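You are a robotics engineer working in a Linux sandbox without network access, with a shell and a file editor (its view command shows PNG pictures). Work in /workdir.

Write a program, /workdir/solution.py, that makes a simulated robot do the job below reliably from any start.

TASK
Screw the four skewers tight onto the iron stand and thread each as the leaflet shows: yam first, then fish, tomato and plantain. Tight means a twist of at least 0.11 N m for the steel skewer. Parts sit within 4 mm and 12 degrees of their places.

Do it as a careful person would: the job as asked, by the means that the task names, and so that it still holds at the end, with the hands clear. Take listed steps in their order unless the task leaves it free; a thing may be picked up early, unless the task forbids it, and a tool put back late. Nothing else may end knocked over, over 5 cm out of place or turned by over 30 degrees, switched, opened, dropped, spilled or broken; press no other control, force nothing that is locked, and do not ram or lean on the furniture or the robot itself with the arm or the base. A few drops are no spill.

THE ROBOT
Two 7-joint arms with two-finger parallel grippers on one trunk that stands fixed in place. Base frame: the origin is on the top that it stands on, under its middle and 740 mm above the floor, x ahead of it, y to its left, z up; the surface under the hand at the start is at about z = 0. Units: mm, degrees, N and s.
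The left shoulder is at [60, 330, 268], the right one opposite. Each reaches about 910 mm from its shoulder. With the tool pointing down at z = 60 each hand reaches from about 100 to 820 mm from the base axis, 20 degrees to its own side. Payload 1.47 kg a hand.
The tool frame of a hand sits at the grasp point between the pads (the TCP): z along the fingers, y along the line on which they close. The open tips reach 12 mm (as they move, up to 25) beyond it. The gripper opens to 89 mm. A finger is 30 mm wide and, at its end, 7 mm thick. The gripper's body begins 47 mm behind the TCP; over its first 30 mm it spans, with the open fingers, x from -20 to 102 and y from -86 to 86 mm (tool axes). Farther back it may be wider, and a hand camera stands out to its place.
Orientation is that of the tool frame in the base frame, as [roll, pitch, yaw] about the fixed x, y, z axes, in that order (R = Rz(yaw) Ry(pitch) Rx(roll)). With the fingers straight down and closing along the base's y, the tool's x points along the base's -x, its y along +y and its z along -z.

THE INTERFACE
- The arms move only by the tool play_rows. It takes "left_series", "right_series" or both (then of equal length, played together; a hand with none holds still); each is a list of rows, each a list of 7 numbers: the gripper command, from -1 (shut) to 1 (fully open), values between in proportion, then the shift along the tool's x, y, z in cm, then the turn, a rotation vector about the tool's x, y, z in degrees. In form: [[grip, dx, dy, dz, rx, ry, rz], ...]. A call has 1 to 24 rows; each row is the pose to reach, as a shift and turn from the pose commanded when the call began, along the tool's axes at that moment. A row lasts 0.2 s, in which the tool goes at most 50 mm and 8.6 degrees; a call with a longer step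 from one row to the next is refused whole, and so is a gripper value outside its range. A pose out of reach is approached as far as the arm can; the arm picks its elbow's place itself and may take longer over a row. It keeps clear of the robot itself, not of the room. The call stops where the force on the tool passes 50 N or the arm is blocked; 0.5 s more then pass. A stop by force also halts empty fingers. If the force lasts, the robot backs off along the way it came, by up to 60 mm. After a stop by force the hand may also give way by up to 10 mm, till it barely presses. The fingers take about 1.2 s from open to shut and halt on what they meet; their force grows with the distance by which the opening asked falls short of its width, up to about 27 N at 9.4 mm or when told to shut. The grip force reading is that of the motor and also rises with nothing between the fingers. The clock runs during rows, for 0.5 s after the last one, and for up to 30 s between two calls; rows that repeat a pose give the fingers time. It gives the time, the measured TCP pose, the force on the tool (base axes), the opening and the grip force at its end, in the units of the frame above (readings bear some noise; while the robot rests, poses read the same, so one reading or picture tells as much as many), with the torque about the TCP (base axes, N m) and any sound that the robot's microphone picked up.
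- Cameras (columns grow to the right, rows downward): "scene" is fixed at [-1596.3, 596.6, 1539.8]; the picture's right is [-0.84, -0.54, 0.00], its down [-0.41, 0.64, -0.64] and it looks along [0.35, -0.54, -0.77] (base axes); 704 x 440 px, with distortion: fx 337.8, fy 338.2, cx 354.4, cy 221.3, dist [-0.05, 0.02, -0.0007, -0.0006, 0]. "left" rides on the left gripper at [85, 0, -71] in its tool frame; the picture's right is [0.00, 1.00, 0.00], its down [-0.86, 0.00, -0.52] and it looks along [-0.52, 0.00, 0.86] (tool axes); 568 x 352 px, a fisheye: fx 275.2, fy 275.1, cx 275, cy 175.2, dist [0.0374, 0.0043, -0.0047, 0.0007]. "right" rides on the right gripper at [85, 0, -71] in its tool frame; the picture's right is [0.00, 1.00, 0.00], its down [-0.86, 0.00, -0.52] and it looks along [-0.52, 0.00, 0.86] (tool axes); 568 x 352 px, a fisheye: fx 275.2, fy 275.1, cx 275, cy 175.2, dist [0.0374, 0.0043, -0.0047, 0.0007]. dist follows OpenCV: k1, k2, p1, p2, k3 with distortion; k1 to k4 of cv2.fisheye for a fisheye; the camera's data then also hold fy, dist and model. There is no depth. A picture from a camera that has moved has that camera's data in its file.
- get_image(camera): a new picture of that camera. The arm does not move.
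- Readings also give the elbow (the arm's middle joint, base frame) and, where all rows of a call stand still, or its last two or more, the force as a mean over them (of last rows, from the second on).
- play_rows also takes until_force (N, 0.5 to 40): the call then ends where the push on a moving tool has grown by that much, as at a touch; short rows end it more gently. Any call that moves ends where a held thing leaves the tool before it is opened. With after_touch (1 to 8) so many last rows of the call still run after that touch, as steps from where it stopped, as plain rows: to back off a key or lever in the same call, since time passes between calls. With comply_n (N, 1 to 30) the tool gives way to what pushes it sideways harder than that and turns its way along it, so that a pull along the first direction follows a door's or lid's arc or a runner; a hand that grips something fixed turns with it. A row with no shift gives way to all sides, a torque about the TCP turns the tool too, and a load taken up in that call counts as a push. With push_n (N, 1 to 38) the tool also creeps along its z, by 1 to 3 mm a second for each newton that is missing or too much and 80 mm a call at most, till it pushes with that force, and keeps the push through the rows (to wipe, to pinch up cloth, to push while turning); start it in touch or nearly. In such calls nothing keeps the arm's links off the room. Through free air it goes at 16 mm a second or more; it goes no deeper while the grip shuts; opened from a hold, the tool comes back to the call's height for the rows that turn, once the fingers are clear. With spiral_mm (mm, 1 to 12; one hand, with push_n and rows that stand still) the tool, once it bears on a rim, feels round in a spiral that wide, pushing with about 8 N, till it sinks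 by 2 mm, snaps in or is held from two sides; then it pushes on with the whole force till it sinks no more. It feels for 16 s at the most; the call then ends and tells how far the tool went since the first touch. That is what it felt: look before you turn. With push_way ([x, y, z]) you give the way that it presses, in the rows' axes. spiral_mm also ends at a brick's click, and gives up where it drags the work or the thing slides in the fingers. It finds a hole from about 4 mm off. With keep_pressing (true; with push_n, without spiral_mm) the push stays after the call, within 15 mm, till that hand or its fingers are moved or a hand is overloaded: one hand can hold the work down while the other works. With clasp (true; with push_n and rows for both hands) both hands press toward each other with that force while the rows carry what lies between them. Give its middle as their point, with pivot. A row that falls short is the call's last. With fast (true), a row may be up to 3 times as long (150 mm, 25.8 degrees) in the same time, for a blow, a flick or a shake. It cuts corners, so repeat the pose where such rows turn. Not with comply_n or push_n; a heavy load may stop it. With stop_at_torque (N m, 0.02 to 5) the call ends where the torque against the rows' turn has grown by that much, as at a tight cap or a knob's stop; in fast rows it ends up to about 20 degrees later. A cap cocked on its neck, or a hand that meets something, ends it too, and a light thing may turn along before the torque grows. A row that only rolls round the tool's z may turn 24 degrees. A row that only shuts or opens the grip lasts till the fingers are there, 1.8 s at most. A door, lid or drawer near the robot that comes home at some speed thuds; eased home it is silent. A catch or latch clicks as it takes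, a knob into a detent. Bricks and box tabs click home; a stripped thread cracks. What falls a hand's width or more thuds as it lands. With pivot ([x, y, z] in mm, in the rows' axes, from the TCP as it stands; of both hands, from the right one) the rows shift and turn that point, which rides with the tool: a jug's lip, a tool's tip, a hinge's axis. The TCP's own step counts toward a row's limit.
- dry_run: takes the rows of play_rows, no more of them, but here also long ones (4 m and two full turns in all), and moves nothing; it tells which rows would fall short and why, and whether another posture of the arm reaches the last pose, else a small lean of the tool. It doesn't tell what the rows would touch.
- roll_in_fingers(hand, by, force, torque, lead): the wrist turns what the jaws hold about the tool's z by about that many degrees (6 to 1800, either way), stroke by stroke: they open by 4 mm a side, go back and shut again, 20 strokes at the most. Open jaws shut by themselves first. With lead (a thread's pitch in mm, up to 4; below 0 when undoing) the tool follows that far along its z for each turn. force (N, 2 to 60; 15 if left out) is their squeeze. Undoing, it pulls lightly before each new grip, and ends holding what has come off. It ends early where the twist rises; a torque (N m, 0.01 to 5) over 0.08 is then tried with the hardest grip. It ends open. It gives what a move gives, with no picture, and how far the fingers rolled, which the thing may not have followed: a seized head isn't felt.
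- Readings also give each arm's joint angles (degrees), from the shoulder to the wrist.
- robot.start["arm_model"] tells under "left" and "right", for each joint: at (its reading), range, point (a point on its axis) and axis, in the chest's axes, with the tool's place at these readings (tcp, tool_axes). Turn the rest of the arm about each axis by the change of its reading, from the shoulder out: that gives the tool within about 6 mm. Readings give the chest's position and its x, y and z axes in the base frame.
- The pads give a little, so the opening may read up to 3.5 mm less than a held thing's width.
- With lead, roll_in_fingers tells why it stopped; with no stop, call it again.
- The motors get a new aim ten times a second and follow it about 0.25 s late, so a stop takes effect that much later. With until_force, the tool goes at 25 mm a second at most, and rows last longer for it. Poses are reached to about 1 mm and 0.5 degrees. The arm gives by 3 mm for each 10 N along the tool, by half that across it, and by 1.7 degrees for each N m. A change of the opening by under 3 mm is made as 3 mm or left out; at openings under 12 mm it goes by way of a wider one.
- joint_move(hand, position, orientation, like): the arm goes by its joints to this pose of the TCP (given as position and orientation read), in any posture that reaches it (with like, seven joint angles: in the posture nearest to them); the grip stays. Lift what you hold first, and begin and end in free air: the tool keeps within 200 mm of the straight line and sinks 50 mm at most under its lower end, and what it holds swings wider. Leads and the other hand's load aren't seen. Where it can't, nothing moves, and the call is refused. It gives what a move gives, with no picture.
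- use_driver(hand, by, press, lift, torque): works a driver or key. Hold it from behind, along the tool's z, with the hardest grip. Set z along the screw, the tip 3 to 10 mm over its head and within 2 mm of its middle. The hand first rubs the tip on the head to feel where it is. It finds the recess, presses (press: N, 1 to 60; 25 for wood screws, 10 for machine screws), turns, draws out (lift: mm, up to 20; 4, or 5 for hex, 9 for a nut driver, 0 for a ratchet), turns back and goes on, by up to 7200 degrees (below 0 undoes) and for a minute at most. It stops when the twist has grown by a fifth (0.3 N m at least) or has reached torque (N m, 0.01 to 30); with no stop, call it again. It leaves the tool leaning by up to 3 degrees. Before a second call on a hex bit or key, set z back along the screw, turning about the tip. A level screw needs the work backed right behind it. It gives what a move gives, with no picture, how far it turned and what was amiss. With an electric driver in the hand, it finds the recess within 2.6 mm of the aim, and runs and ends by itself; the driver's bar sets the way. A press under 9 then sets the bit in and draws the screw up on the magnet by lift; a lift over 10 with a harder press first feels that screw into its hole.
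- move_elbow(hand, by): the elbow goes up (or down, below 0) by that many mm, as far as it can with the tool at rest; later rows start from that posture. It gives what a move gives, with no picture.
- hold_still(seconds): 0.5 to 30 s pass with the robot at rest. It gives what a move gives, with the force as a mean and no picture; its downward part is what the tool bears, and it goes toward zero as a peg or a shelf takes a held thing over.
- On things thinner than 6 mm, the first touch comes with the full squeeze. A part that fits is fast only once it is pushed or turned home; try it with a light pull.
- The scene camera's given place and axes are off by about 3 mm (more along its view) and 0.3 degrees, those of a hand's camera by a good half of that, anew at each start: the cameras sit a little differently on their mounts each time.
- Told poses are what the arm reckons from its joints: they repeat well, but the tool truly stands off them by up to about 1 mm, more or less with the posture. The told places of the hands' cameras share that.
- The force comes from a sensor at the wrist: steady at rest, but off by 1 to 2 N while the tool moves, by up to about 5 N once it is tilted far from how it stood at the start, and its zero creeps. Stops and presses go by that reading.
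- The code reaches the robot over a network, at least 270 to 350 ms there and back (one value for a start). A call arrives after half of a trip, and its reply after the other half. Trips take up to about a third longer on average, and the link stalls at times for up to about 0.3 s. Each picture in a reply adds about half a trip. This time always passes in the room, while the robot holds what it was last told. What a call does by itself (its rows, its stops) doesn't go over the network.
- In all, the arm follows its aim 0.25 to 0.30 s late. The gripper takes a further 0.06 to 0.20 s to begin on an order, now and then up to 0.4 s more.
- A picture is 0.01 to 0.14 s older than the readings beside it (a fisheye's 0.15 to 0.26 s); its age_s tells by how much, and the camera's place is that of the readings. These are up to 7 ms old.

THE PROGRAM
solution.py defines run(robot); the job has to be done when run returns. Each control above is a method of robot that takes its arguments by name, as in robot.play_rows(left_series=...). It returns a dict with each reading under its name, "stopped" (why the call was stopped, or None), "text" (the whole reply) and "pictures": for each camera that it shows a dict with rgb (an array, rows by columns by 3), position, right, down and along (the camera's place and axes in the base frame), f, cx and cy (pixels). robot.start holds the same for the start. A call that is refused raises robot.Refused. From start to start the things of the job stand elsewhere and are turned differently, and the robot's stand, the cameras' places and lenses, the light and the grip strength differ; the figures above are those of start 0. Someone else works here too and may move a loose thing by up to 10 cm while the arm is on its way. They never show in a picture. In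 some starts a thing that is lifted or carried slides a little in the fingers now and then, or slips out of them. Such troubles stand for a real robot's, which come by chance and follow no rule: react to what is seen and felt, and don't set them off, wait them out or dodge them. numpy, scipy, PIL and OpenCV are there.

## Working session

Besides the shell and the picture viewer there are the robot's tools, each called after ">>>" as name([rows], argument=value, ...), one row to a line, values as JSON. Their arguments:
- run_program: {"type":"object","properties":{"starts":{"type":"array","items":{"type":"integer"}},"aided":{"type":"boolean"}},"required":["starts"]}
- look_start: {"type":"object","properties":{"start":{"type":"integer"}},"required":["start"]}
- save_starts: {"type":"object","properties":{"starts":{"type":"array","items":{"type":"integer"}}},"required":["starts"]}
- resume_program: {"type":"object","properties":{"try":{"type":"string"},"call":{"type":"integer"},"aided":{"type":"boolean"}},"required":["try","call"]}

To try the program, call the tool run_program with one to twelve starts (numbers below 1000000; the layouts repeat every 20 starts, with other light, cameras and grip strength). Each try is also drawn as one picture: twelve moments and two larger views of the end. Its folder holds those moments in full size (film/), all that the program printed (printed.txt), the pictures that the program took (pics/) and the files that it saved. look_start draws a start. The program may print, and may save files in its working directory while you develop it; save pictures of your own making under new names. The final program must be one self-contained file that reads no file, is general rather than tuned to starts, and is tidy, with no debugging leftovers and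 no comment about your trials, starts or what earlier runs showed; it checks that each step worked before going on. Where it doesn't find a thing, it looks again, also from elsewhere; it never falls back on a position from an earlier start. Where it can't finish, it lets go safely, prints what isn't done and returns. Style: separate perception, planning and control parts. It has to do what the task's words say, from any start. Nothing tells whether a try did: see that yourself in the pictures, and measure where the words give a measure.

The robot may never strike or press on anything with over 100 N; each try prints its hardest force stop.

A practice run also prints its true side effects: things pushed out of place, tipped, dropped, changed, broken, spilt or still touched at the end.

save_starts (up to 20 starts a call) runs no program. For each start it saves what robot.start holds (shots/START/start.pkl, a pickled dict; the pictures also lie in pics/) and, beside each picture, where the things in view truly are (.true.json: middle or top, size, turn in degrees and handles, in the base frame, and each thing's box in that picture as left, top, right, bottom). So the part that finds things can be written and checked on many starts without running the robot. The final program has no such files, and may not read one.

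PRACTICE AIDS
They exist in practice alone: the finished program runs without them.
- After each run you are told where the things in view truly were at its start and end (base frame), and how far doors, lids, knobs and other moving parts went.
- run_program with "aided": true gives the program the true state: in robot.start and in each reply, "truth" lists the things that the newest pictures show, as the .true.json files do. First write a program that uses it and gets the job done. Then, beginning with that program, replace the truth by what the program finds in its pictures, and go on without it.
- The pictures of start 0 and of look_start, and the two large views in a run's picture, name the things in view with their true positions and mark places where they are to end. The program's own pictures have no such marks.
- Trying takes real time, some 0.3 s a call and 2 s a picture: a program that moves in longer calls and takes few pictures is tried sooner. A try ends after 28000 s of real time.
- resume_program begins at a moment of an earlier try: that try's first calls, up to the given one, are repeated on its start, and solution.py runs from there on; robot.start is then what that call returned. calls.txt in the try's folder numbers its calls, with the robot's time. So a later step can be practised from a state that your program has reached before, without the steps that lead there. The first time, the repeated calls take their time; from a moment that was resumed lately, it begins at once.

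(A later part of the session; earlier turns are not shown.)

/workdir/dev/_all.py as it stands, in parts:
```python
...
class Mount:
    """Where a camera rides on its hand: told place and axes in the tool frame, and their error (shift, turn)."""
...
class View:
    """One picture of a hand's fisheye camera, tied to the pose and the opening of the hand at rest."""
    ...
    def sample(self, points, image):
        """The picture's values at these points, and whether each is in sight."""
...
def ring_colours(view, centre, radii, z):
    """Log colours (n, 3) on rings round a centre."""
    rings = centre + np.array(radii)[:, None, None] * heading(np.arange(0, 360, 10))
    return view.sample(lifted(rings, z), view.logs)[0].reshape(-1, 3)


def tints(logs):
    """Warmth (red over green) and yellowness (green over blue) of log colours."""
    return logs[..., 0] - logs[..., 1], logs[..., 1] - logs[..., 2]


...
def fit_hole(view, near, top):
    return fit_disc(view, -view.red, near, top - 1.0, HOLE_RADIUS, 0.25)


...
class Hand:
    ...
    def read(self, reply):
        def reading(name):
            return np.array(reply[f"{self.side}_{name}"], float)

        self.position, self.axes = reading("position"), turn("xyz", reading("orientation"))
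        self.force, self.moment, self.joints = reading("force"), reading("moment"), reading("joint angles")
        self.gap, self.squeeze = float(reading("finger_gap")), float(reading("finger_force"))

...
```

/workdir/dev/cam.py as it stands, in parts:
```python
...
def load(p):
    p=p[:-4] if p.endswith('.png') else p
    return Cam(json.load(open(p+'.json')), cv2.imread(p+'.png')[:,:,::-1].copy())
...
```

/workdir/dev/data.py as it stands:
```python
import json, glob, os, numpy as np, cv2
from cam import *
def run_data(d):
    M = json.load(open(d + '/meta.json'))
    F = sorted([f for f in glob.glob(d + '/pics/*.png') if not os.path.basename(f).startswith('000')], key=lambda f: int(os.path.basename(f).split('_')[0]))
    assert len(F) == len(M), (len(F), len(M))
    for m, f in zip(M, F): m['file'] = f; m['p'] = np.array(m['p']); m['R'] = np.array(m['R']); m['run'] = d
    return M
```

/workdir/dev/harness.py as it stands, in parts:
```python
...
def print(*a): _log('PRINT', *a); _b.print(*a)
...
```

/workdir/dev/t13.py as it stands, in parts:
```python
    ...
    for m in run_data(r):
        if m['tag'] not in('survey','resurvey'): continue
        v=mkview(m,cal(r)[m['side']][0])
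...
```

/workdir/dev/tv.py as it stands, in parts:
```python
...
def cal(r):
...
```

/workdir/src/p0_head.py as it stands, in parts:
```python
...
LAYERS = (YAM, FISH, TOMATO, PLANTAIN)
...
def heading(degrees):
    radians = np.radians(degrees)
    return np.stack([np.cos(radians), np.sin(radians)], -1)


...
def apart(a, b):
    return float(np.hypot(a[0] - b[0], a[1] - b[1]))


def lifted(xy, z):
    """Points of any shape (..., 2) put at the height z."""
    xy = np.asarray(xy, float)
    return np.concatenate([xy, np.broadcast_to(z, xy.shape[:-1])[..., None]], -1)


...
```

```bash
cd /workdir; cut -c1-260 runs/018_start401/log.txt | head -130
```

```text
  32.7 #22 calibrate (right, [ 348.2 -167. ]) -> None [ 350.2 -168.8] 0.25 err [-0.8 -0.8] 0.2 mount [ 0.8  1.7 -3.6  0.   0.   0. ]
  64.5 #42 calibrate (left, [ 348.2 -167. ]) -> None [ 350.8 -169.2] 0.00 err [-0.2 -1.2] 0.0 mount [-2.6 -0.9 -1.   0.1 -0.  -0. ]
  64.5 #42 first_look () -> None 20: (fish@[ 247.6 -362.2]/6 q1.36, fish@[ 305.7 -361.9]/0 q1.53, fish@[ 363.7 -361.6]/0 q1.55, fish@[ 421.9 -361.5]/0 q1.56, plantain@[322.9  35.9]/0 q1.82, plantain@[323.   93.9]/0 q1.93, plantain@[323.  -22.5]/0 q1.91, sk@[38
  73.6 #47 confirm (left, sk@[387.2 -21.6] q0.97) -> True 
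  83.2 #53 grip_rod (left, sk@[387.2 -21.6] q0.97) -> [ 0.2 -0.  91.5] pos [387.1 -21.6  95.5] F [-0.1 -0.4 -0.1] gap 4.8 sq 26.3 q [ 30  13  18 125  -6  42 -38]
  89.7 #58 stand_is_in_place (left, view) -> True 
 102.2 #66 feel_down (left, [ 0.2 -0.  91.5], [ 311.9 -208.1]) -> 24.00 pos [ 311.7 -207.4  115.5] F [ 0.6 -0.4 -0.9] gap 4.8 sq 26.2 q [ 48  32  20  95 -13  56 -17]
 110.6 #72 feel_down (left, [ 0.2 -0.  91.5], [ 317.9 -208.1]) -> 25.90 pos [ 317.3 -208.4  117.4] F [ 0.4 -0.3  0.1] gap 4.8 sq 25.9 q [ 48  32  20  94 -13  56 -18]
 122.8 #81 feel_down (left, [ 0.2  0.  91.5], [ 311.9 -208.1]) -> 19.20 pos [ 311.4 -207.2  110.7] F [ 0.  -0.2  0.3] gap 4.8 sq 26.4 q [ 48  32  20  95 -13  55 -17]
 187.3 #108 spin_down (left, 2, 6) -> None pos [ 311.6 -207.4  105.9] F [-0.2 -0.4 -0.4] gap 16.1 sq 0.0 q [ 48  33  21  95 -14  55 -16]
 202.5 #116 turn_foot (left, [ 311.9 -208.1], (20.00)) -> 0.05 
 212.5 #123 turn_foot (left, [ 311.9 -208.1], (4.00, 4.00, 4.00)) -> 0.20 
 217.6 #126 tighten (left, 2) -> 0.20 
 226.5 #132 sight_stand (left) -> None [ 350.6 -168.8] 0.00 err [-0.4 -0.8] 0.0
 231.7 #136 confirm (left, sk@[387.4  35.9] q0.95) -> True 
 241.3 #142 grip_rod (left, sk@[387.4  35.9] q0.95) -> [-0.5 -0.  90.7] pos [387.9  35.9  94.7] F [-0.1 -0.3 -0.1] gap 4.8 sq 26.0 q [ 23   7  19 134  -3  40 -46]
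 247.9 #147 stand_is_in_place (left, view) -> True 
 257.4 #152 feel_down (left, [-0.5 -0.  90.7], [ 389.5 -207.7]) -> 19.20 pos [ 389.4 -207.9  109.9] F [ 0.3 -0.2  0.3] gap 4.8 sq 26.1 q [ 42  40  22  83 -16  60 -23]
 320.4 #179 spin_down (left, 3, 6) -> None pos [ 389.3 -207.7  106.6] F [ 0.2 -0.5 -0.4] gap 16.1 sq 0.1 q [ 42  40  22  83 -16  60 -22]
 335.5 #187 turn_foot (left, [ 389.5 -207.7], (20.00)) -> 0.12 
 345.1 #194 turn_foot (left, [ 389.5 -207.7], (4.00, 4.00, 4.00)) -> 0.15 
 354.8 #201 turn_foot (left, [ 389.5 -207.7], (4.00, 4.00, 4.00)) -> 0.17 
 359.9 #204 tighten (left, 3) -> 0.17 
 368.7 #210 sight_stand (left) -> None [ 350.7 -168.9] 0.00 err [ 0.7 -0.9] 0.0
 374.2 #214 confirm (left, sk@[386.8  94.7] q0.97) -> True 
 383.8 #220 grip_rod (left, sk@[386.8  94.7] q0.97) -> [ 0.3 -0.  91. ] pos [387.  95.  95.] F [ 0.  -0.5 -0.4] gap 4.8 sq 26.5 q [ 16   0  19 141   0  39 -54]
 390.3 #225 stand_is_in_place (left, view) -> True 
 397.5 #228 feel_down (left, [ 0.3 -0.  91. ], [ 311.8 -130. ]) -> 19.00 pos [ 311.8 -128.9  110. ] F [-0.3 -0.5 -0.9] gap 4.8 sq 26.1 q [ 34  21  30 114 -14  49 -19]
 462.7 #255 spin_down (left, 1, 6) -> None pos [ 311.8 -129.3  106.2] F [ 0.3 -0.8 -0.3] gap 16.1 sq 0.0 q [ 34  21  29 114 -14  48 -19]
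 480.0 #265 turn_foot (left, [ 311.8 -130. ], (20.00)) -> 0.05 
 489.6 #272 turn_foot (left, [ 311.8 -130. ], (4.00, 4.00, 4.00)) -> 0.17 
 494.6 #275 tighten (left, 1) -> 0.17 
 503.4 #281 sight_stand (left) -> None [ 350.5 -168.8] 0.25 err [ 0.5 -0.8] 0.2
 509.4 #285 confirm (left, sk@[386.5 152.8] q0.93) -> True 
 521.4 #293 grip_rod (left, sk@[386.5 152.8] q0.93) -> [-0.2 -0.  91.1] pos [386.3 152.5  95.1] F [ 0.8 -0.3 -0.2] gap 4.8 sq 26.3 q [ 15  -6  13 148   2  38 -63]
 528.5 #298 stand_is_in_place (left, view) -> True 
 537.9 #303 feel_down (left, [-0.2 -0.  91.1], [ 389.2 -129.7]) -> 19.20 pos [ 389.3 -129.4  110.3] F [ 0.7 -0.8 -2.5] gap 4.8 sq 26.3 q [ 34  27  24 103 -14  52 -27]
 602.3 #330 spin_down (left, 0, 6) -> None pos [ 389.6 -129.5  106.4] F [ 0.6 -0.6 -0.7] gap 16.1 sq 0.1 q [ 34  28  23 103 -13  52 -27]
 619.5 #340 turn_foot (left, [ 389.2 -129.7], (20.00)) -> 0.12 
 629.2 #347 turn_foot (left, [ 389.2 -129.7], (4.00, 4.00, 4.00)) -> 0.17 
 634.3 #350 tighten (left, 0) -> 0.17 
 643.1 #356 sight_stand (left) -> None [ 350.4 -168.4] 0.50 err [ 0.4 -0.4] 0.5
 652.5 #362 sight_stand (left) -> None [ 350.6 -168.4] 0.00 err [ 0.6 -0.4] 0.0
 657.7 #366 confirm (left, yam@[258.8 -21.7]/3 q1.96) -> True 
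 666.4 #373 grip_piece (left, Grip(yam@[258.8 -21.7]/3 q1.96 93 lean 0 open 45)) -> [-0.1 -0.   4.8] pos [259.1 -21.6  30.8] F [ 0.8 -0.4  0.2] gap 30.4 sq 5.0 q [ 33  11  26 143 -11  28 -19]
 672.2 #377 slide_of_held ([-0.1 -0.   4.8]) -> (-0.00, 0.96) 
 672.2 #377 stand_is_in_place (left, view) -> True 
 683.8 #384 lower_over_tip (left, [-0.1  0.  26.8], 100.00) -> True pos [ 311.5 -207.4  100. ] F [ 0.5 -0.8 -0.7] gap 30.4 sq 4.6 q [ 42  34  28  95 -18  55 -14]
 690.0 #390 shows_on_skewer (yam, [ 311.7 -207.3], 54.00) -> 1.00 
 690.0 #390 sits_on_skewer (left, 2, yam) -> True 
 695.7 #394 confirm (left, yam@[258.5  36.4]/0 q1.88) -> True 
 704.3 #401 grip_piece (left, Grip(yam@[258.5  36.4]/0 q1.88 90 lean 0 open 45)) -> [0.3 0.  5.2] pos [258.9  36.6  31.2] F [ 0.7 -1.  -0.3] gap 29.9 sq 5.2 q [ 29   3  27 153  -3  24 -32]
 710.4 #405 slide_of_held ([0.3 0.  5.2]) -> (0.09, 1.00) 
 710.4 #405 stand_is_in_place (left, view) -> True 
 717.5 #408 lower_over_tip (left, [ 0.3  0.  27.3], 100.00) -> True pos [ 390.4 -206.9  100.2] F [ 0.2 -0.9 -0.6] gap 29.9 sq 5.1 q [ 40  41  24  83 -18  60 -21]
 724.0 #414 shows_on_skewer (yam, [ 389.5 -207.3], 54.00) -> 1.00 
 724.0 #414 sits_on_skewer (left, 3, yam) -> True 
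 730.2 #418 confirm (left, yam@[258.2  94.2]/3 q1.85) -> True 
 738.8 #425 grip_piece (left, Grip(yam@[258.2  94.2]/3 q1.85 93 lean 0 open 45)) -> [-0.   0.   5.1] pos [259.   94.2  31.1] F [ 0.5 -0.7 -0.2] gap 29.9 sq 5.7 q [ 25  -5  26 162   5  23 -41]
 744.6 #429 slide_of_held ([-0.   0.   5.1]) -> (0.00, 0.98) 
 744.6 #429 stand_is_in_place (left, view) -> True 
 754.1 #434 lower_over_tip (left, [-0.   0.  27.1], 100.00) -> True pos [ 312.1 -129.9  100.5] F [-0.1 -0.7 -0.6] gap 29.9 sq 5.5 q [ 34  22  30 114 -15  48 -18]
 760.6 #440 shows_on_skewer (yam, [ 311.7 -129.6], 54.00) -> 1.00 
 760.6 #440 sits_on_skewer (left, 1, yam) -> True 
 766.5 #444 confirm (left, yam@[321.7 151.7]/-3 q1.91) -> True 
 775.9 #451 grip_piece (left, Grip(yam@[321.7 151.7]/-3 q1.91 87 lean 0 open 45)) -> [0.6 0.  5. ] pos [322.6 151.9  31. ] F [ 0.4 -0.5  0. ] gap 31.2 sq 10.4 q [ 18  -3  17 160   2  23 -60]
 782.1 #455 slide_of_held ([0.6 0.  5. ]) -> (-0.00, 0.99) 
 782.1 #455 stand_is_in_place (left, view) -> True 
 793.9 #462 lower_over_tip (left, [ 0.6  0.  27. ], 100.00) -> True pos [ 389.6 -129.4   99.9] F [ 0.5 -1.2 -0.7] gap 31.2 sq 10.4 q [ 31  29  26 103 -16  52 -25]
 800.2 #468 shows_on_skewer (yam, [ 389.5 -129.6], 54.00) -> 0.00 
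 804.8 #471 shows_on_skewer (yam, [ 389.5 -129.6], 54.00) -> 0.00 
 804.8 #471 sits_on_skewer (left, 0, yam) -> False 
 804.8 #471 PRINT Setback: the yam doesn't show on its skewer.
 820.6 #482 survey (right) -> None 12: (fish@[ 247.4 -362.1]/6 q1.34, fish@[ 305.6 -362. ]/0 q1.52, fish@[ 363.7 -361.8]/-3 q1.54, fish@[ 421.7 -361.8]/-3 q1.56, plantain@[322.9  35.9]/0 q1.82, plantain@[323.   93.9]/0 q1.93, plantain@[323.  -22.5]/0 q1.91, to
 832.5 #489 survey (left) -> None 12: (fish@[ 247.4 -362.1]/6 q1.34, fish@[ 305.6 -362. ]/0 q1.52, fish@[ 363.7 -361.8]/-3 q1.54, fish@[ 421.7 -361.8]/-3 q1.56, plantain@[321.6  94.5]/0 q1.93, plantain@[321.7  36.8]/0 q1.82, plantain@[322.2 -21.4]/0 q1.91, tom
 837.9 #493 confirm (left, yam@[257.7 152.4]/0 q1.90) -> True 
 846.3 #500 grip_piece (left, Grip(yam@[257.7 152.4]/0 q1.90 90 lean 0 open 45)) -> [0.2 0.  5.2] pos [258.5 152.4  31.2] F [ 0.9 -0.8 -0.3] gap 29.7 sq 5.9 q [  1 -17  49 169  30  26 -69]
 852.7 #504 slide_of_held ([0.2 0.  5.2]) -> (0.18, 0.98) 
 852.7 #504 stand_is_in_place (left, view) -> True 
 864.6 #511 lower_over_tip (left, [ 0.2  0.  27.4], 100.00) -> True pos [ 389.8 -128.7   99.9] F [ 0.3 -0.8 -0.5] gap 29.7 sq 6.6 q [ 14  37  48 102 -32  56 -15]
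 871.0 #517 shows_on_skewer (yam, [ 389.5 -129.6], 54.00) -> 0.98 
 871.0 #517 sits_on_skewer (left, 0, yam) -> True 
 886.2 #525 sight_stand (right) -> None [ 349.9 -168.2] 0.25 err [-0.1 -0.2] 0.2
 892.4 #529 confirm (right, fish@[ 421.7 -361.8]/3 q1.58) -> True 
 905.1 #539 grip_piece (right, Grip(fish@[ 421.7 -361.8]/3 q1.58 -87 lean 0 open 43)) -> [-0.2 -0.   5.4] pos [ 421.9 -361.8   30.4] F [-0.2  0.3  0.5] gap 28.4 sq 7.1 q [  33    5  -36  151    7   24 -103]
 911.0 #543 slide_of_held ([-0.2 -0.   5.4]) -> (0.00, 0.98) 
 911.0 #543 stand_is_in_place (right, view) -> True 
 920.4 #548 lower_over_tip (right, [-0.2  0.  26.4], 100.00) -> True pos [ 311.5 -207.1   98.9] F [-0.3  0.2  0.2] gap 28.4 sq 6.8 q [ 38 -26 -13 165  -9  41 -58]
 926.7 #554 shows_on_skewer (fish, [ 311.2 -207.2], 75.00) -> 0.99 
 926.7 #554 sits_on_skewer (right, 2, fish) -> True 
 932.6 #558 confirm (right, fish@[ 363.7 -361.5]/-3 q1.54) -> True 
 945.5 #568 grip_piece (right, Grip(fish@[ 363.7 -361.5]/-3 q1.54 -93 lean 0 open 43)) -> [ 0.4 -0.   5.3] pos [ 363.8 -362.    30.3] F [-0.1  0.   0.6] gap 28.4 sq 7.8 q [ 33  -6 -42 162 -12  22 -85]
 951.1 #572 slide_of_held ([ 0.4 -0.   5.3]) -> (-0.09, 0.98) 
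 951.1 #572 stand_is_in_place (right, view) -> True 
 962.7 #579 lower_over_tip (right, [ 0.4  0.  26.3], 100.00) -> True pos [ 388.8 -207.3   99.1] F [0.  0.1 0. ] gap 28.4 sq 7.6 q [ 40 -11 -20 152  -6  39 -66]
 969.1 #585 shows_on_skewer (fish, [ 388.9 -206.9], 75.00) -> 1.00 
 969.1 #585 sits_on_skewer (right, 3, fish) -> True 
 974.4 #589 confirm (right, fish@[ 305.8 -361.9]/-3 q1.61) -> True 
 986.3 #599 grip_piece (right, Grip(fish@[ 305.8 -361.9]/-3 q1.61 -93 lean 0 open 43)) -> [-0.2 -0.   5.9] pos [ 305.9 -361.9   30.9] F [0.1 0.2 0.8] gap 28.4 sq 7.6 q [ 25 -20 -42 172 -32  26 -73]
 992.4 #603 slide_of_held ([-0.2 -0.   5.9]) -> (0.00, 0.96) 
 992.4 #603 stand_is_in_place (right, view) -> True 
1003.9 #610 lower_over_tip (right, [-0.2  0.  26.9], 100.00) -> True pos [ 310.6 -129.3   98.4] F [-0.1  0.   0.3] gap 28.4 sq 7.8 q [ 45 -16  -6 157  -3  39 -49]
1010.2 #616 shows_on_skewer (fish, [ 310.8 -129.4], 75.00) -> 1.00 
1010.2 #616 sits_on_skewer (right, 1, fish) -> True 
1015.8 #620 confirm (right, fish@[ 247.8 -362.2]/0 q1.69) -> True 
1028.4 #630 grip_piece (right, Grip(fish@[ 247.8 -362.2]/0 q1.69 -90 lean 0 open 43)) -> [ 0.2 -0.   5.3] pos [ 247.9 -362.4   30.3] F [-0.5  0.2  0.6] gap 27.9 sq 7.4 q [ 34 -60 -74 179 -74  61 -56]
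1034.5 #634 slide_of_held ([ 0.2 -0.   5.3]) -> (0.19, 0.96) 
1034.5 #634 stand_is_in_place (right, view) -> True 
1046.2 #641 lower_over_tip (right, [ 0.2  0.  26.5], 100.00) -> True pos [ 389.8 -129.8  100. ] F [-0.1  0.1  0.6] gap 27.9 sq 7.4 q [ 82  -6 -51 144  -7  39 -53]
1052.7 #647 shows_on_skewer (fish, [ 388.6 -129.1], 75.00) -> 1.00 
1052.7 #647 sits_on_skewer (right, 0, fish) -> True 
1061.7 #653 sight_stand (right) -> None [ 350.1 -168.3] 0.50 err [ 0.1 -0.3] 0.5
1068.0 #657 confirm (right, tomato@[ 421.6 -428.2]/0 q2.00) -> True 
1078.8 #666 grip_piece (right, Grip(tomato@[ 421.6 -428.2]/0 q2.00 -90 lean 0 open 43)) -> [-0.7 -0.   2.8] pos [ 421.9 -428.2   31.8] F [0.  0.  0.9] gap 27.9 sq 5.2 q [  85  -28 -105  146  -49   37  -70]
1085.6 #670 slide_of_held ([-0.7 -0.   2.8]) -> (-0.53, 0.96) 
1085.6 #670 stand_is_in_place (right, view) -> True 
1098.3 #678 lower_over_tip (right, [-0.7  0.  27.8], 104.30) -> True pos [ 310.9 -207.7  103.9] F [-0.2  0.1  0.3] gap 27.5 sq 5.8 q [ 60 -32 -38 163 -27  46 -44]
1104.8 #684 shows_on_skewer (tomato, [ 311.6 -207.5], 100.00) -> 0.94 
1104.8 #684 sits_on_skewer (right, 2, tomato) -> True 
1110.8 #688 confirm (right, tomato@[ 363.7 -428.4]/0 q2.00) -> True 
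1122.0 #697 grip_piece (right, Grip(tomato@[ 363.7 -428.4]/0 q2.00 -90 lean 0 open 43)) -> [-1.5 -0.   3.1] pos [ 363.9 -427.4   32.1] F [-0.2  0.1  0.3] gap 27.9 sq 6.6 q [ 63 -32 -90 156 -57  39 -68]
1127.9 #701 slide_of_held ([-1.5 -0.   3.1]) -> (-0.43, 0.97) 
1127.9 #701 stand_is_in_place (right, view) -> True 
1145.4 #713 lower_over_tip (right, [-1.5  0.  28.1], 104.60) -> True pos [ 389.1 -205.8  104.7] F [0.  0.  0.3] gap 27.9 sq 6.6 q [ 70 -16 -50 150 -19  42 -56]
1151.8 #719 shows_on_skewer (tomato, [ 389.4 -206.8], 100.00) -> 0.92 
1151.8 #719 sits_on_skewer (right, 3, tomato) -> True 
1157.4 #723 confirm (right, tomato@[ 305.6 -428.3]/0 q2.00) -> True 
1168.2 #732 grip_piece (right, Grip(tomato@[ 305.6 -428.3]/0 q2.00 -90 lean 0 open 43)) -> [-0.8 -0.   2.9] pos [ 305.4 -428.2   31.9] F [0.1 0.1 0.7] gap 27.9 sq 7.3 q [ 44 -44 -81 165 -67  48 -66]
1176.1 #736 slide_of_held ([-0.8 -0.   2.9]) -> (-0.18, 0.90) 
1176.1 #736 stand_is_in_place (right, view) -> True 
```

```bash
cd /workdir; grep -n "first_look" runs/018_start401/log.txt runs/018_start409/log.txt; grep -v "stand_is_in\|slide_of\|shows_on\|sits_on" runs/018_start409/log.txt | cut -c1-220 | sed -n '1,70p'; tail -1 runs/018_start401/log.txt
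```

```text
runs/018_start401/log.txt:3:  64.5 #42 first_look () -> None 20: (fish@[ 247.6 -362.2]/6 q1.36, fish@[ 305.7 -361.9]/0 q1.53, fish@[ 363.7 -361.6]/0 q1.55, fish@[ 421.9 -361.5]/0 q1.56, plantain@[322.9  35.9]/0 q1.82, plantain@[323.   93.9]/0 q1.93, plantain@[323.  -22.5]/0 q1.91, sk@[386.5 151.6] q0.81, sk@[386.8  35.4] q0.80, sk@[386.8  93.8] q0.84, sk@[387.1 -23.3] q0.69, tomato@[ 247.5 -428.4]/0 q1.96, tomato@[ 305.7 -428.4]/0 q1.97, tomato@[ 363.9 -428.4]/0 q1.95, tomato@[ 422.3 -428.2]/0 q1.96, yam@[258.7  94.1]/3 q1.94, yam@[258.7 152.2]/0 q1.90, yam@[258.8  35.8]/0 q1.82, yam@[258.8 -22.3]/3 q1.91, yam@[323.1 150.8]/-6 q1.82)
runs/018_start409/log.txt:3:  68.6 #42 first_look () -> None 20: (fish@[ 197.4 -260.5]/3 q1.36, fish@[ 255.4 -260.6]/0 q1.47, fish@[ 313.5 -260.5]/0 q1.52, fish@[ 371.6 -260.5]/0 q1.54, plantain@[273.2 137.6]/0 q1.89, plantain@[273.3 195.9]/0 q1.85, plantain@[273.4 254. ]/0 q1.86, plantain@[289.7  67.5]/0 q1.86, sk@[337.6  79.4] q0.98, sk@[337.6 195.5] q0.96, sk@[337.6 252.7] q0.79, sk@[337.7 137.2] q0.96, tomato@[ 198.  -327.3]/0 q1.98, tomato@[ 255.9 -327.3]/0 q1.99, tomato@[ 314.1 -327.2]/0 q1.99, tomato@[ 371.9 -327.3]/0 q1.98, yam@[209.3  79.6]/0 q1.91, yam@[209.3 137.5]/0 q1.90, yam@[209.3 195.5]/6 q1.81, yam@[209.4 253.8]/3 q1.73)
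  36.0 #22 calibrate (right, [247.9 -89.5]) -> None [247.6 -92.6] 7.00 err [-0.4  0.4] 0.0 mount [-1.3 -0.2  2.6  0.3  0.1  0.1]
  68.6 #42 calibrate (left, [247.9 -89.5]) -> None [249.  -92.7] 7.00 err [1.  0.3] 0.0 mount [-1.4 -1.1  1.7 -0.   0.  -0. ]
  68.6 #42 first_look () -> None 20: (fish@[ 197.4 -260.5]/3 q1.36, fish@[ 255.4 -260.6]/0 q1.47, fish@[ 313.5 -260.5]/0 q1.52, fish@[ 371.6 -260.5]/0 q1.54, plantain@[273.2 137.6]/0 q1.89, plantain@[273.3 195.9]/0 q1.85
  78.3 #47 confirm (left, sk@[337.6  78.6] q0.96) -> True 
  88.4 #53 grip_rod (left, sk@[337.6  78.6] q0.96) -> [-0.2  0.  90.9] pos [337.8  78.2  94.9] F [ 0.1  0.2 -0.1] gap 4.8 sq 26.5 q [ 35  -5   7 147   1  38 -49]
 108.6 #66 feel_down (left, [-0.2  0.  90.9], [ 215.1 -136.1]) -> 24.30 pos [ 215.4 -135.9  115.2] F [ 0.1  0.1 -0.4] gap 4.8 sq 26.7 q [ 48  14  24 121  -8  46 -13]
 117.4 #72 feel_down (left, [-0.2  0.  90.9], [ 221.1 -136.1]) -> 25.90 pos [ 221.2 -136.5  116.8] F [0.  0.4 0.2] gap 4.8 sq 26.2 q [ 48  14  24 121  -8  47 -14]
 130.2 #81 feel_down (left, [-0.2  0.  90.9], [ 215.1 -136.1]) -> 19.30 pos [ 214.8 -136.7  110.2] F [-0.8 -2.4 -1.7] gap 4.8 sq 25.9 q [ 48  14  24 122  -8  46 -13]
 196.9 #108 spin_down (left, 2, 6) -> None pos [ 214.6 -136.4  105.8] F [ 0.2  0.  -0.1] gap 16.0 sq 0.1 q [ 47  15  26 122  -9  45 -12]
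 212.6 #116 turn_foot (left, [ 215.1 -136.1], (20.00)) -> 0.18 
 225.3 #125 turn_foot (left, [ 215.1 -136.1], (4.00, 4.00, 4.00)) -> 0.24 
 230.7 #128 tighten (left, 2) -> 0.24 
 239.9 #134 sight_stand (left) -> None [248.6 -92.5] 6.75 err [0.6 0.5] -0.2
 245.6 #138 confirm (left, sk@[337.8 137.2] q0.97) -> True 
 261.6 #149 grip_rod (left, sk@[337.8 137.2] q0.97) -> [ 0.5 -0.  91.3] pos [337.1 137.6  95.3] F [-0.1  0.1 -0.3] gap 4.8 sq 26.3 q [ 31 -12   4 154   1  38 -56]
 282.3 #162 feel_down (left, [ 0.5 -0.  91.3], [ 291.8 -126.5]) -> 19.30 pos [ 292.1 -126.1  110.6] F [ 0.4 -0.9 -0.8] gap 4.8 sq 26.1 q [ 44  17  20 117  -8  47 -21]
 348.4 #189 spin_down (left, 3, 6) -> None pos [ 292.1 -127.1  106.2] F [-0.2  0.   0. ] gap 16.0 sq 0.0 q [ 43  18  21 117  -9  47 -20]
 368.9 #201 turn_foot (left, [ 291.8 -126.5], (20.00)) -> 0.09 
 381.4 #210 turn_foot (left, [ 291.8 -126.5], (4.00, 4.00, 4.00)) -> 0.20 
 386.7 #213 tighten (left, 3) -> 0.20 
 395.8 #219 sight_stand (left) -> None [248.9 -92.4] 6.75 err [0.9 0.6] -0.2
 401.8 #223 confirm (left, sk@[336.7 195.5] q0.98) -> True 
 416.7 #233 grip_rod (left, sk@[336.7 195.5] q0.98) -> [ 0.7 -0.  90.8] pos [336.1 195.5  94.8] F [0.1 0.  0.2] gap 4.8 sq 26.8 q [ 25 -18   1 160   0  38 -64]
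 432.4 #241 feel_down (left, [ 0.7 -0.  90.8], [205.7 -58.4]) -> 24.00 pos [206.  -58.2 114.8] F [-0.2  0.3 -0.4] gap 4.8 sq 26.1 q [ 39   0  30 138   0  43 -21]
 441.2 #247 feel_down (left, [ 0.7 -0.  90.8], [211.7 -58.4]) -> 26.20 pos [212.  -58.4 117. ] F [0.1 0.2 0.7] gap 4.8 sq 26.1 q [ 39   0  30 137   0  43 -21]
 453.9 #256 feel_down (left, [ 0.7  0.  91. ], [205.7 -58.4]) -> 19.00 pos [205.1 -57.9 110. ] F [ 0.1 -0.1  0.6] gap 4.8 sq 26.0 q [ 39   0  30 138   0  42 -20]
 520.4 #283 spin_down (left, 1, 6) -> None pos [205.2 -58.2 106. ] F [ 0.   0.3 -0.1] gap 16.0 sq 0.0 q [ 35   1  35 138   0  41 -20]
 536.5 #291 turn_foot (left, [205.7 -58.4], (20.00)) -> 0.15 
 549.0 #300 turn_foot (left, [205.7 -58.4], (4.00, 4.00, 4.00)) -> 0.27 
 554.1 #303 tighten (left, 1) -> 0.27 
 563.2 #309 sight_stand (left) -> None [248.5 -92.1] 6.50 err [0.5 0.9] -0.5
 569.6 #313 confirm (left, sk@[336.  253.8] q0.97) -> True 
 579.6 #319 grip_rod (left, sk@[336.  253.8] q0.97) -> [ 0.8  0.  90.8] pos [336.5 254.1  94.8] F [-0.2  0.2 -0.2] gap 4.8 sq 26.4 q [ 20 -23  -5 164  -3  39 -72]
 600.4 #332 feel_down (left, [ 0.8  0.  90.8], [282.8 -49. ]) -> 19.10 pos [282.7 -48.1 109.9] F [-0.3  0.1  0.4] gap 4.8 sq 26.3 q [ 36   5  24 133  -3  43 -28]
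 665.5 #359 spin_down (left, 0, 6) -> None pos [283.1 -49.6 106. ] F [ 0.2  0.1 -0.1] gap 16.0 sq 0.0 q [ 33   6  26 133  -3  42 -28]
 681.3 #367 turn_foot (left, [282.8 -49. ], (20.00)) -> 0.17 
 691.5 #374 turn_foot (left, [282.8 -49. ], (4.00, 4.00, 4.00)) -> 0.35 
 696.6 #377 tighten (left, 0) -> 0.35 
 705.8 #383 sight_stand (left) -> None [248.6 -92. ] 6.25 err [0.6 1. ] -0.8
 715.8 #389 sight_stand (left) -> None [248.9 -91.7] 6.50 err [0.9 1.3] -0.5
 721.7 #393 confirm (left, yam@[208.8  79.1]/3 q1.94) -> True 
 730.6 #400 grip_piece (left, Grip(yam@[208.8  79.1]/3 q1.94 93 lean 0 open 45)) -> [0.4 0.  5.5] pos [209.3  79.4  31.5] F [0.1 0.1 0.6] gap 30.0 sq 4.5 q [ 40  -8  20 165   7  23 -33]
 744.2 #407 lower_over_tip (left, [ 0.4  0.  27.5], 100.00) -> True pos [ 214.9 -134.6  100.2] F [-0.5  0.2 -0.4] gap 30.0 sq 5.0 q [ 45  15  28 122 -10  44  -5]
 757.0 #417 confirm (left, yam@[208.6 137. ]/0 q1.90) -> True 
 766.1 #424 grip_piece (left, Grip(yam@[208.6 137. ]/0 q1.90 90 lean 0 open 45)) -> [-0.4  0.   4.8] pos [210.  136.6  30.8] F [0.1 0.4 0.1] gap 30.0 sq 5.9 q [ 41 -17  15 174  12  23 -46]
 782.1 #433 lower_over_tip (left, [-0.4  0.  26.9], 100.00) -> True pos [ 291.9 -126.7  100.2] F [-0.2  0.2 -0.1] gap 30.0 sq 4.8 q [ 41  19  23 117 -10  46 -14]
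 795.6 #443 confirm (left, yam@[208.1 195.1]/3 q1.86) -> True 
 803.1 #449 TEXT left hand out of reach, approached as far as the arm can: row 3 (row 3: the arm would meet the robot's body; short by 5.0 mm and 0.0 degrees)
 803.1 #449 PRINT Setback: the left hand fell short of its pose.
 822.2 #462 survey (right) -> None 14: (fish@[ 197.3 -260.7]/6 q1.35, fish@[ 255.4 -260.7]/-3 q1.46, fish@[ 313.7 -260.6]/0 q1.53, fish@[ 371.7 -260.7]/0 q1.58, plantain@[273.2 137.6]/0 q1.89, plantain@[273.3 195.9]/0 q1
 834.5 #469 survey (left) -> None 14: (fish@[ 197.3 -260.7]/6 q1.35, fish@[ 255.4 -260.7]/-3 q1.46, fish@[ 313.7 -260.6]/0 q1.53, fish@[ 371.7 -260.7]/0 q1.58, plantain@[272.1 138.2]/0 q1.90, plantain@[272.1 196.5]/0 q1.
 840.7 #473 confirm (left, yam@[208.2 195.1]/3 q1.88) -> True 
 853.9 #482 grip_piece (left, Grip(yam@[208.2 195.1]/3 q1.88 93 lean 0 open 45)) -> [-0.7  0.   4.7] pos [208.4 194.1  30.7] F [0.1 0.2 0.1] gap 30.0 sq 6.1 q [ 90 -56 -74 177 -72  58  -1]
 872.4 #493 lower_over_tip (left, [-0.7  0.  26.8], 100.00) -> True pos [206.  -57.6  99.3] F [-0.7 -0.6 -0.3] gap 30.0 sq 5.8 q [144   5 -74 139   7  40 -20]
 885.4 #503 PRINT A part is no longer where it was seen; looking for it again.
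 894.2 #510 survey (left) -> None 13: (fish@[ 197.3 -260.7]/6 q1.35, fish@[ 255.4 -260.7]/-3 q1.46, fish@[ 313.7 -260.6]/0 q1.53, fish@[ 371.7 -260.7]/0 q1.58, plantain@[271.6 137.6]/0 q1.93, plantain@[271.6 195.6]/0 q1.
 894.2 #510 confirm (left, yam@[208.1 254.5]/3 q1.73) -> False 
 900.3 #514 PRINT A part is no longer where it was seen; looking for it again.
 909.1 #521 survey (left) -> None 13: (fish@[ 197.3 -260.7]/6 q1.35, fish@[ 255.4 -260.7]/-3 q1.46, fish@[ 313.7 -260.6]/0 q1.53, fish@[ 371.7 -260.7]/0 q1.58, plantain@[271.8 137.5]/0 q1.93, plantain@[272.  195.6]/0 q1.
 909.1 #521 confirm (left, yam@[207.7 253.8]/3 q1.71) -> False 
 915.3 #525 PRINT A part is no longer where it was seen; looking for it again.
 924.1 #532 survey (left) -> None 13: (fish@[ 197.3 -260.7]/6 q1.35, fish@[ 255.4 -260.7]/-3 q1.46, fish@[ 313.7 -260.6]/0 q1.53, fish@[ 371.7 -260.7]/0 q1.58, plantain@[271.7 195.6]/0 q1.92, plantain@[271.8 137.5]/0 q1.
 924.1 #532 confirm (left, yam@[207.8 253.9]/3 q1.68) -> False 
 930.0 #536 PRINT A part is no longer where it was seen; looking for it again.
 938.8 #543 survey (left) -> None 13: (fish@[ 197.3 -260.7]/6 q1.35, fish@[ 255.4 -260.7]/-3 q1.46, fish@[ 313.7 -260.6]/0 q1.53, fish@[ 371.7 -260.7]/0 q1.58, plantain@[271.5 195.5]/0 q1.91, plantain@[271.6 137.5]/0 q1.
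 938.8 #543 confirm (left, yam@[207.9 253.9]/3 q1.70) -> False 
 944.8 #547 PRINT A part is no longer where it was seen; looking for it again.
 953.8 #554 survey (left) -> None 13: (fish@[ 197.3 -260.7]/6 q1.35, fish@[ 255.4 -260.7]/-3 q1.46, fish@[ 313.7 -260.6]/0 q1.53, fish@[ 371.7 -260.7]/0 q1.58, plantain@[271.6 253.8]/0 q1.86, plantain@[271.7 137.5]/0 q1.
 953.8 #554 confirm (left, yam@[207.4 253.7]/0 q1.73) -> False 
 959.8 #558 PRINT A part is no longer where it was seen; looking for it again.
1750.1 #1138 END cpu 23
```

```bash
cd /workdir; cat > dev/rv.py <<'E'
"""views of runs made with the harness"""
import sys, os, glob, json, numpy as np, cv2, functools
sys.path.insert(0, '/workdir/dev')
src = ''.join(open(f).read() for f in sorted(glob.glob('/workdir/src/p*.py')))
open('/workdir/dev/_all.py', 'w').write(src)
from _all import *
np.set_printoptions(suppress=True, precision=2, linewidth=200, legacy='1.25')
@functools.cache
def meta(d):
    if not d.startswith('/'): d = glob.glob('/workdir/runs/' + d)[-1]
    M = json.load(open(d + '/meta.json'))
    F = sorted([f for f in glob.glob(d + '/pics/*.png') if not os.path.basename(f).startswith('000')], key=lambda f: int(os.path.basename(f).split('_')[0]))
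    F = F[-len(M):] if len(F) > len(M) else F
    for m, f in zip(M, F):
        m['file'] = f; m['run'] = d; m['p'] = np.array(m['p']); m['R'] = np.array(m['R'])
        m['err'] = np.array([k for k in M if k['side'] == m['side']][-1]['mount'][2])
    return M[:len(F)]
def mkview(m):
    d = json.load(open(m['file'][:-4] + '.json')); d['rgb'] = cv2.imread(m['file'])[:, :, ::-1]
    v = View(d, m['p'], m['gap'], Mount(np.array(m['mount'][0]), np.array(m['mount'][1]), m['err'])); v.rgb = d['rgb'].astype(np.float32)
    return v
def atcall(d, n): return min(meta(d), key=lambda m: abs(m['n'] - n))
def tr(m, n): return [t for t in m['truth'] if n in t['name']]
def save(name, ims, cols, scale=1):
    h = max(i.shape[0] for i in ims); w = max(i.shape[1] for i in ims)
    ims = [np.pad(np.clip(i if i.ndim == 3 else np.dstack([i] * 3), 0, 255).astype(np.uint8), ((0, h - i.shape[0] + 1), (0, w - i.shape[1] + 1), (0, 0))) for i in ims]
    while len(ims) % cols: ims.append(np.zeros_like(ims[0]))
    im = np.vstack([np.hstack(ims[i:i + cols]) for i in range(0, len(ims), cols)])
    cv2.imwrite('/workdir/pics/' + name, cv2.resize(im, None, fx=scale, fy=scale, interpolation=cv2.INTER_CUBIC if scale > 1 else cv2.INTER_AREA)[:, :, ::-1])
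if __name__ == '__main__':
    ims = []
    for a in sys.argv[1:]:
        d, ns = a.split(':')
        for n in ns.split(','): m = atcall(d, int(n)); print(m['file'], m['tag'], m['p']); ims.append(cv2.imread(m['file'])[:, :, ::-1])
    save('a.png', ims, 2 if len(ims) < 5 else 3)
E
python3 dev/rv.py 018_start401:30,444,451 018_start409:503; ls runs/018_start401/pics | wc -l; python3 - <<'E'
import sys; sys.path.insert(0,'/workdir/dev')
from rv import *
print(len(meta('018_start401')))
for n in (27,30,366,394,418,444,489):
    m=atcall('018_start401',n); v=mkview(m)
    for t in tr(m,'plantain')+tr(m,'yam'):
        if t['centre'][2]<22 and v.sample(np.array([[*t['centre'][:2],24.]]),v.red)[1][0]:
            l=ring_colours(v,np.array(t['centre'][:2]),[6.5,8,9.5,11],25); w,y=tints(l)
            print(n,t['name'][:3],t['centre'],(np.exp(np.median(l,0))-6).round(),'w %.2f y %.2f'%(np.median(w),np.median(y)))
E
```

```text
/workdir/runs/018_start401/pics/038_left.png survey_views [329.9  29.5 240.1]
/workdir/runs/018_start401/pics/496_left.png confirm [323.4 150.7  95.5]
/workdir/runs/018_start401/pics/503_left.png grip_piece [322.6 151.9  31. ]
/workdir/runs/018_start409/pics/558_left.png confirm [260.1 227.8  95.1]
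398
196
27 pla [323.0, 152.0, 14.0] [254. 221. 123.] w 0.13 y 0.56
27 pla [323.0, 94.0, 14.0] [253. 184.  68.] w 0.31 y 0.92
27 yam [259.0, 152.0, 15.0] [254. 254. 233.] w 0.00 y 0.08
27 yam [259.0, 94.0, 15.0] [253. 235. 191.] w 0.07 y 0.20
30 pla [323.0, 152.0, 14.0] [254. 219. 119.] w 0.15 y 0.60
30 pla [323.0, 94.0, 14.0] [255. 219. 131.] w 0.14 y 0.50
30 pla [323.0, 36.0, 14.0] [255. 220. 115.] w 0.14 y 0.62
30 yam [259.0, 152.0, 15.0] [255. 254. 230.] w 0.00 y 0.10
30 yam [259.0, 94.0, 15.0] [255. 254. 232.] w 0.00 y 0.09
30 yam [259.0, 36.0, 15.0] [255. 254. 225.] w 0.00 y 0.12
30 yam [259.0, -22.0, 15.0] [254. 251. 207.] w 0.01 y 0.18
366 yam [258.0, 94.0, 15.0] [255. 254. 232.] w 0.00 y 0.09
366 yam [258.0, 36.0, 15.0] [254. 254. 223.] w 0.00 y 0.13
366 yam [258.0, -22.0, 15.0] [245. 222. 179.] w 0.09 y 0.22
394 pla [322.0, 37.0, 14.0] [251. 185.  61.] w 0.29 y 1.03
394 yam [257.0, 152.0, 15.0] [254. 250. 215.] w 0.02 y 0.15
394 yam [258.0, 94.0, 15.0] [254. 239. 204.] w 0.06 y 0.15
394 yam [258.0, 36.0, 15.0] [254. 239. 199.] w 0.06 y 0.16
418 pla [322.0, 95.0, 14.0] [238. 171.  61.] w 0.32 y 0.96
418 pla [322.0, 37.0, 14.0] [157. 102.  22.] w 0.41 y 1.33
418 yam [257.0, 152.0, 15.0] [250. 233. 200.] w 0.07 y 0.15
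418 yam [258.0, 94.0, 15.0] [241. 224. 190.] w 0.07 y 0.16
444 pla [321.0, 153.0, 14.0] [245. 187. 101.] w 0.26 y 0.59
444 pla [322.0, 95.0, 14.0] [151.  93.  19.] w 0.46 y 1.38
444 yam [257.0, 152.0, 15.0] [243. 225. 192.] w 0.07 y 0.16
489 pla [322.0, 95.0, 14.0] [254. 209. 126.] w 0.19 y 0.49
489 pla [322.0, 37.0, 14.0] [254. 207. 108.] w 0.20 y 0.61
489 yam [257.0, 152.0, 15.0] [254. 253. 222.] w 0.00 y 0.13
```

View /workdir/pics/a.png

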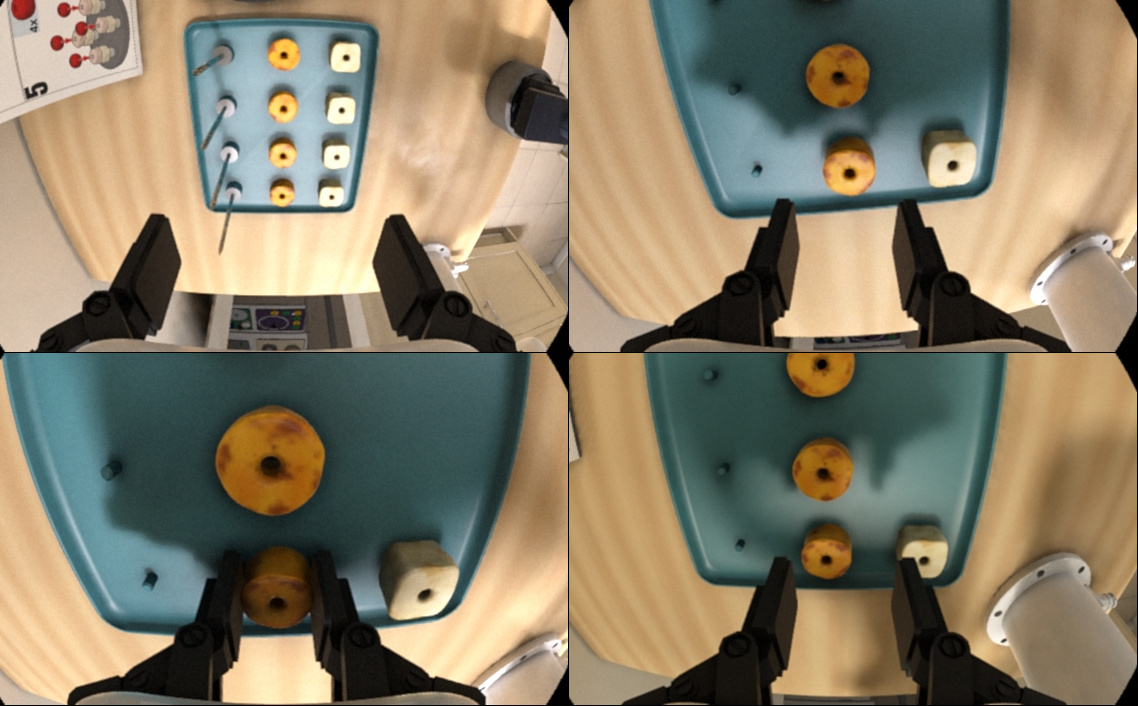

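```bash
cd /workdir/dev; cat > t15.py <<'E'
import tv, rv, collections, glob, json, cv2, numpy as np
from rv import *
S=collections.defaultdict(list)
def add(v,truth,tag,off=0):
    for t in truth:
        f=[f for f in LAYERS if f.name in t['name']]
        if not f or t['centre'][2]>22: continue
        f=f[0]; c=np.array(t['centre'][:2])+off; z=4+f.height
        if apart(c,v.tcp)>260 or not v.sample(lifted(c+10*heading(np.arange(0,360,45)),z),v.red)[1].all(): continue
        c,q=fit_hole(v,c,z)
        if q<0.7: continue
        l=np.median(ring_colours(v,c,[6.5,8,9.5,11],z),0); e=np.exp(l)-6
        S[f.name].append([*e,e[0]-e[2],l[0]-l[2],l[0]-l[1],l[1]-l[2]])
for r in tv.RUNS:
    for m in tv.run_data(r):
        if m['tag'] in('survey','resurvey','hover','gripped'): add(tv.mkview(m,tv.cal(r)[m['side']][0]),m['truth'],m['tag'])
for d in ('018_start401','018_start409'):
    for m in meta(d)[:170]:
        if m['tag'] in('survey_views','confirm','grip_piece'): add(mkview(m),m['truth'],m['tag'])
im=np.full((500,1000,3),255,np.uint8)
for k,a in S.items():
    a=np.array(a); print(k,len(a),'\n min',a.min(0),'\n max',a.max(0))
    col=dict(yam=(0,160,0),fish=(255,0,255),tomato=(255,0,0),plantain=(255,150,0))[k]
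    for x in a: cv2.circle(im,(int(x[0]*3.8),int(490-x[4]*200)),2,col,-1)
for y in np.arange(0,2.5,0.25): cv2.putText(im,'%.2f'%y,(0,int(490-y*200)),0,0.4,(0,0,0)); cv2.line(im,(30,int(490-y*200)),(1000,int(490-y*200)),(220,220,220))
save('a.png',[im],1)
E
python3 t15.py; cd ..; grep -h "grip_piece" runs/018*/log.txt | sed 's/.*Grip(\([a-z]*\).*gap \([0-9.]*\) sq \([0-9.]*\).*/\1 \2 \3/' | sort | tr '\n' ';'; echo; grep -h "  grip " runs/015_start3{05,07,13,14,15,16}/log.txt | sort | awk '{print $2,$3,$4}' | tr '\n' ';'
```

```text
yam 342 
 min [54.66 43.88 25.72 21.65  0.09  0.    0.09] 
 max [254.7  254.53 232.88 116.88   0.65   0.21   0.45]
plantain 609 
 min [62.2  35.33  6.43 55.71  0.64  0.14  0.48] 
 max [254.64 221.4  130.96 206.87   2.13   0.53   1.7 ]
fish 282 
 min [107.82  82.67  69.72  15.12   0.06   0.03   0.02] 
 max [254.54 243.22 236.66  91.13   0.55   0.33   0.22]
tomato 369 
 min [55.07 10.74  7.19 47.88  0.47  0.21  0.18] 
 max [245.9  172.4  132.95 214.31   2.25   1.67   0.64]
fish 27.9 7.4;fish 28.3 4.9;fish 28.3 7.2;fish 28.4 7.1;fish 28.4 7.6;fish 28.4 7.8;fish 28.8 8.0;plantain 31.6 4.0;plantain 31.7 5.6;plantain 31.9 3.8;plantain 31.9 3.9;tomato 27.9 5.2;tomato 27.9 6.6;tomato 27.9 7.3;tomato 28.0 4.6;tomato 28.0 5.6;tomato 28.0 5.6;tomato 28.4 4.6;yam 29.7 5.9;yam 29.9 5.2;yam 29.9 5.7;yam 30.0 4.5;yam 30.0 5.9;yam 30.0 6.1;yam 30.4 5.0;yam 31.2 10.0;yam 31.2 10.4;yam 31.2 9.2;
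24 23.5 0.1;25 24.4 0.0;26 25.5 0.0;26 28.0 4.9;26 28.0 5.2;26 28.0 5.5;26 28.0 5.7;26 28.0 5.7;26 28.0 5.7;26 28.0 5.8;26 28.0 6.2;26 28.1 4.1;26 28.1 4.1;26 28.1 4.6;26 28.1 4.7;26 28.1 4.7;26 28.1 4.8;26 28.1 4.8;26 28.1 4.9;26 28.1 5.1;26 28.1 5.1;26 28.1 5.2;26 28.1 5.2;26 28.1 5.2;26 28.1 5.3;26 28.1 5.3;26 28.1 5.3;26 28.1 5.3;26 28.1 5.5;26 28.1 5.5;26 28.1 5.6;26 28.1 5.7;26 28.1 5.7;26 28.1 5.8;26 28.1 5.8;26 28.1 5.8;26 28.1 5.9;26 28.1 6.0;26 28.1 6.1;26 28.1 6.2;26 28.1 7.5;26 28.1 7.8;26 28.1 7.8;26 28.1 8.2;26 28.3 4.2;26 28.3 4.4;26 28.3 4.9;26 28.4 4.4;26 28.4 4.4;26 28.4 4.6;26 28.5 5.7;28 28.4 0.0;28 29.9 4.0;28 29.9 4.1;28 29.9 4.6;28 29.9 4.7;28 29.9 5.3;28 29.9 5.5;28 29.9 5.8;28 30.0 4.0;28 30.0 4.2;28 30.0 4.3;28 30.0 4.4;28 30.0 4.4;28 30.0 4.4;28 30.0 4.7;28 30.0 4.8;28 30.0 5.3;28 30.0 5.4;28 30.0 5.5;28 30.0 5.5;28 30.0 5.5;28 30.0 5.6;28 30.0 5.6;28 30.0 5.9;29 29.2 0.0;29 31.3 5.8;30 30.4 0.2;30 31.6 5.1;30 31.6 5.2;30 31.6 5.3;30 31.6 5.5;30 31.6 5.5;30 31.6 5.6;30 31.6 5.7;30 31.6 5.8;30 31.6 6.1;30 31.7 3.7;30 31.7 4.9;30 31.7 4.9;30 31.7 5.6;30 31.9 4.7;30 31.9 4.9;30 32.0 4.0;30 32.0 4.2;30 32.0 4.3;
```

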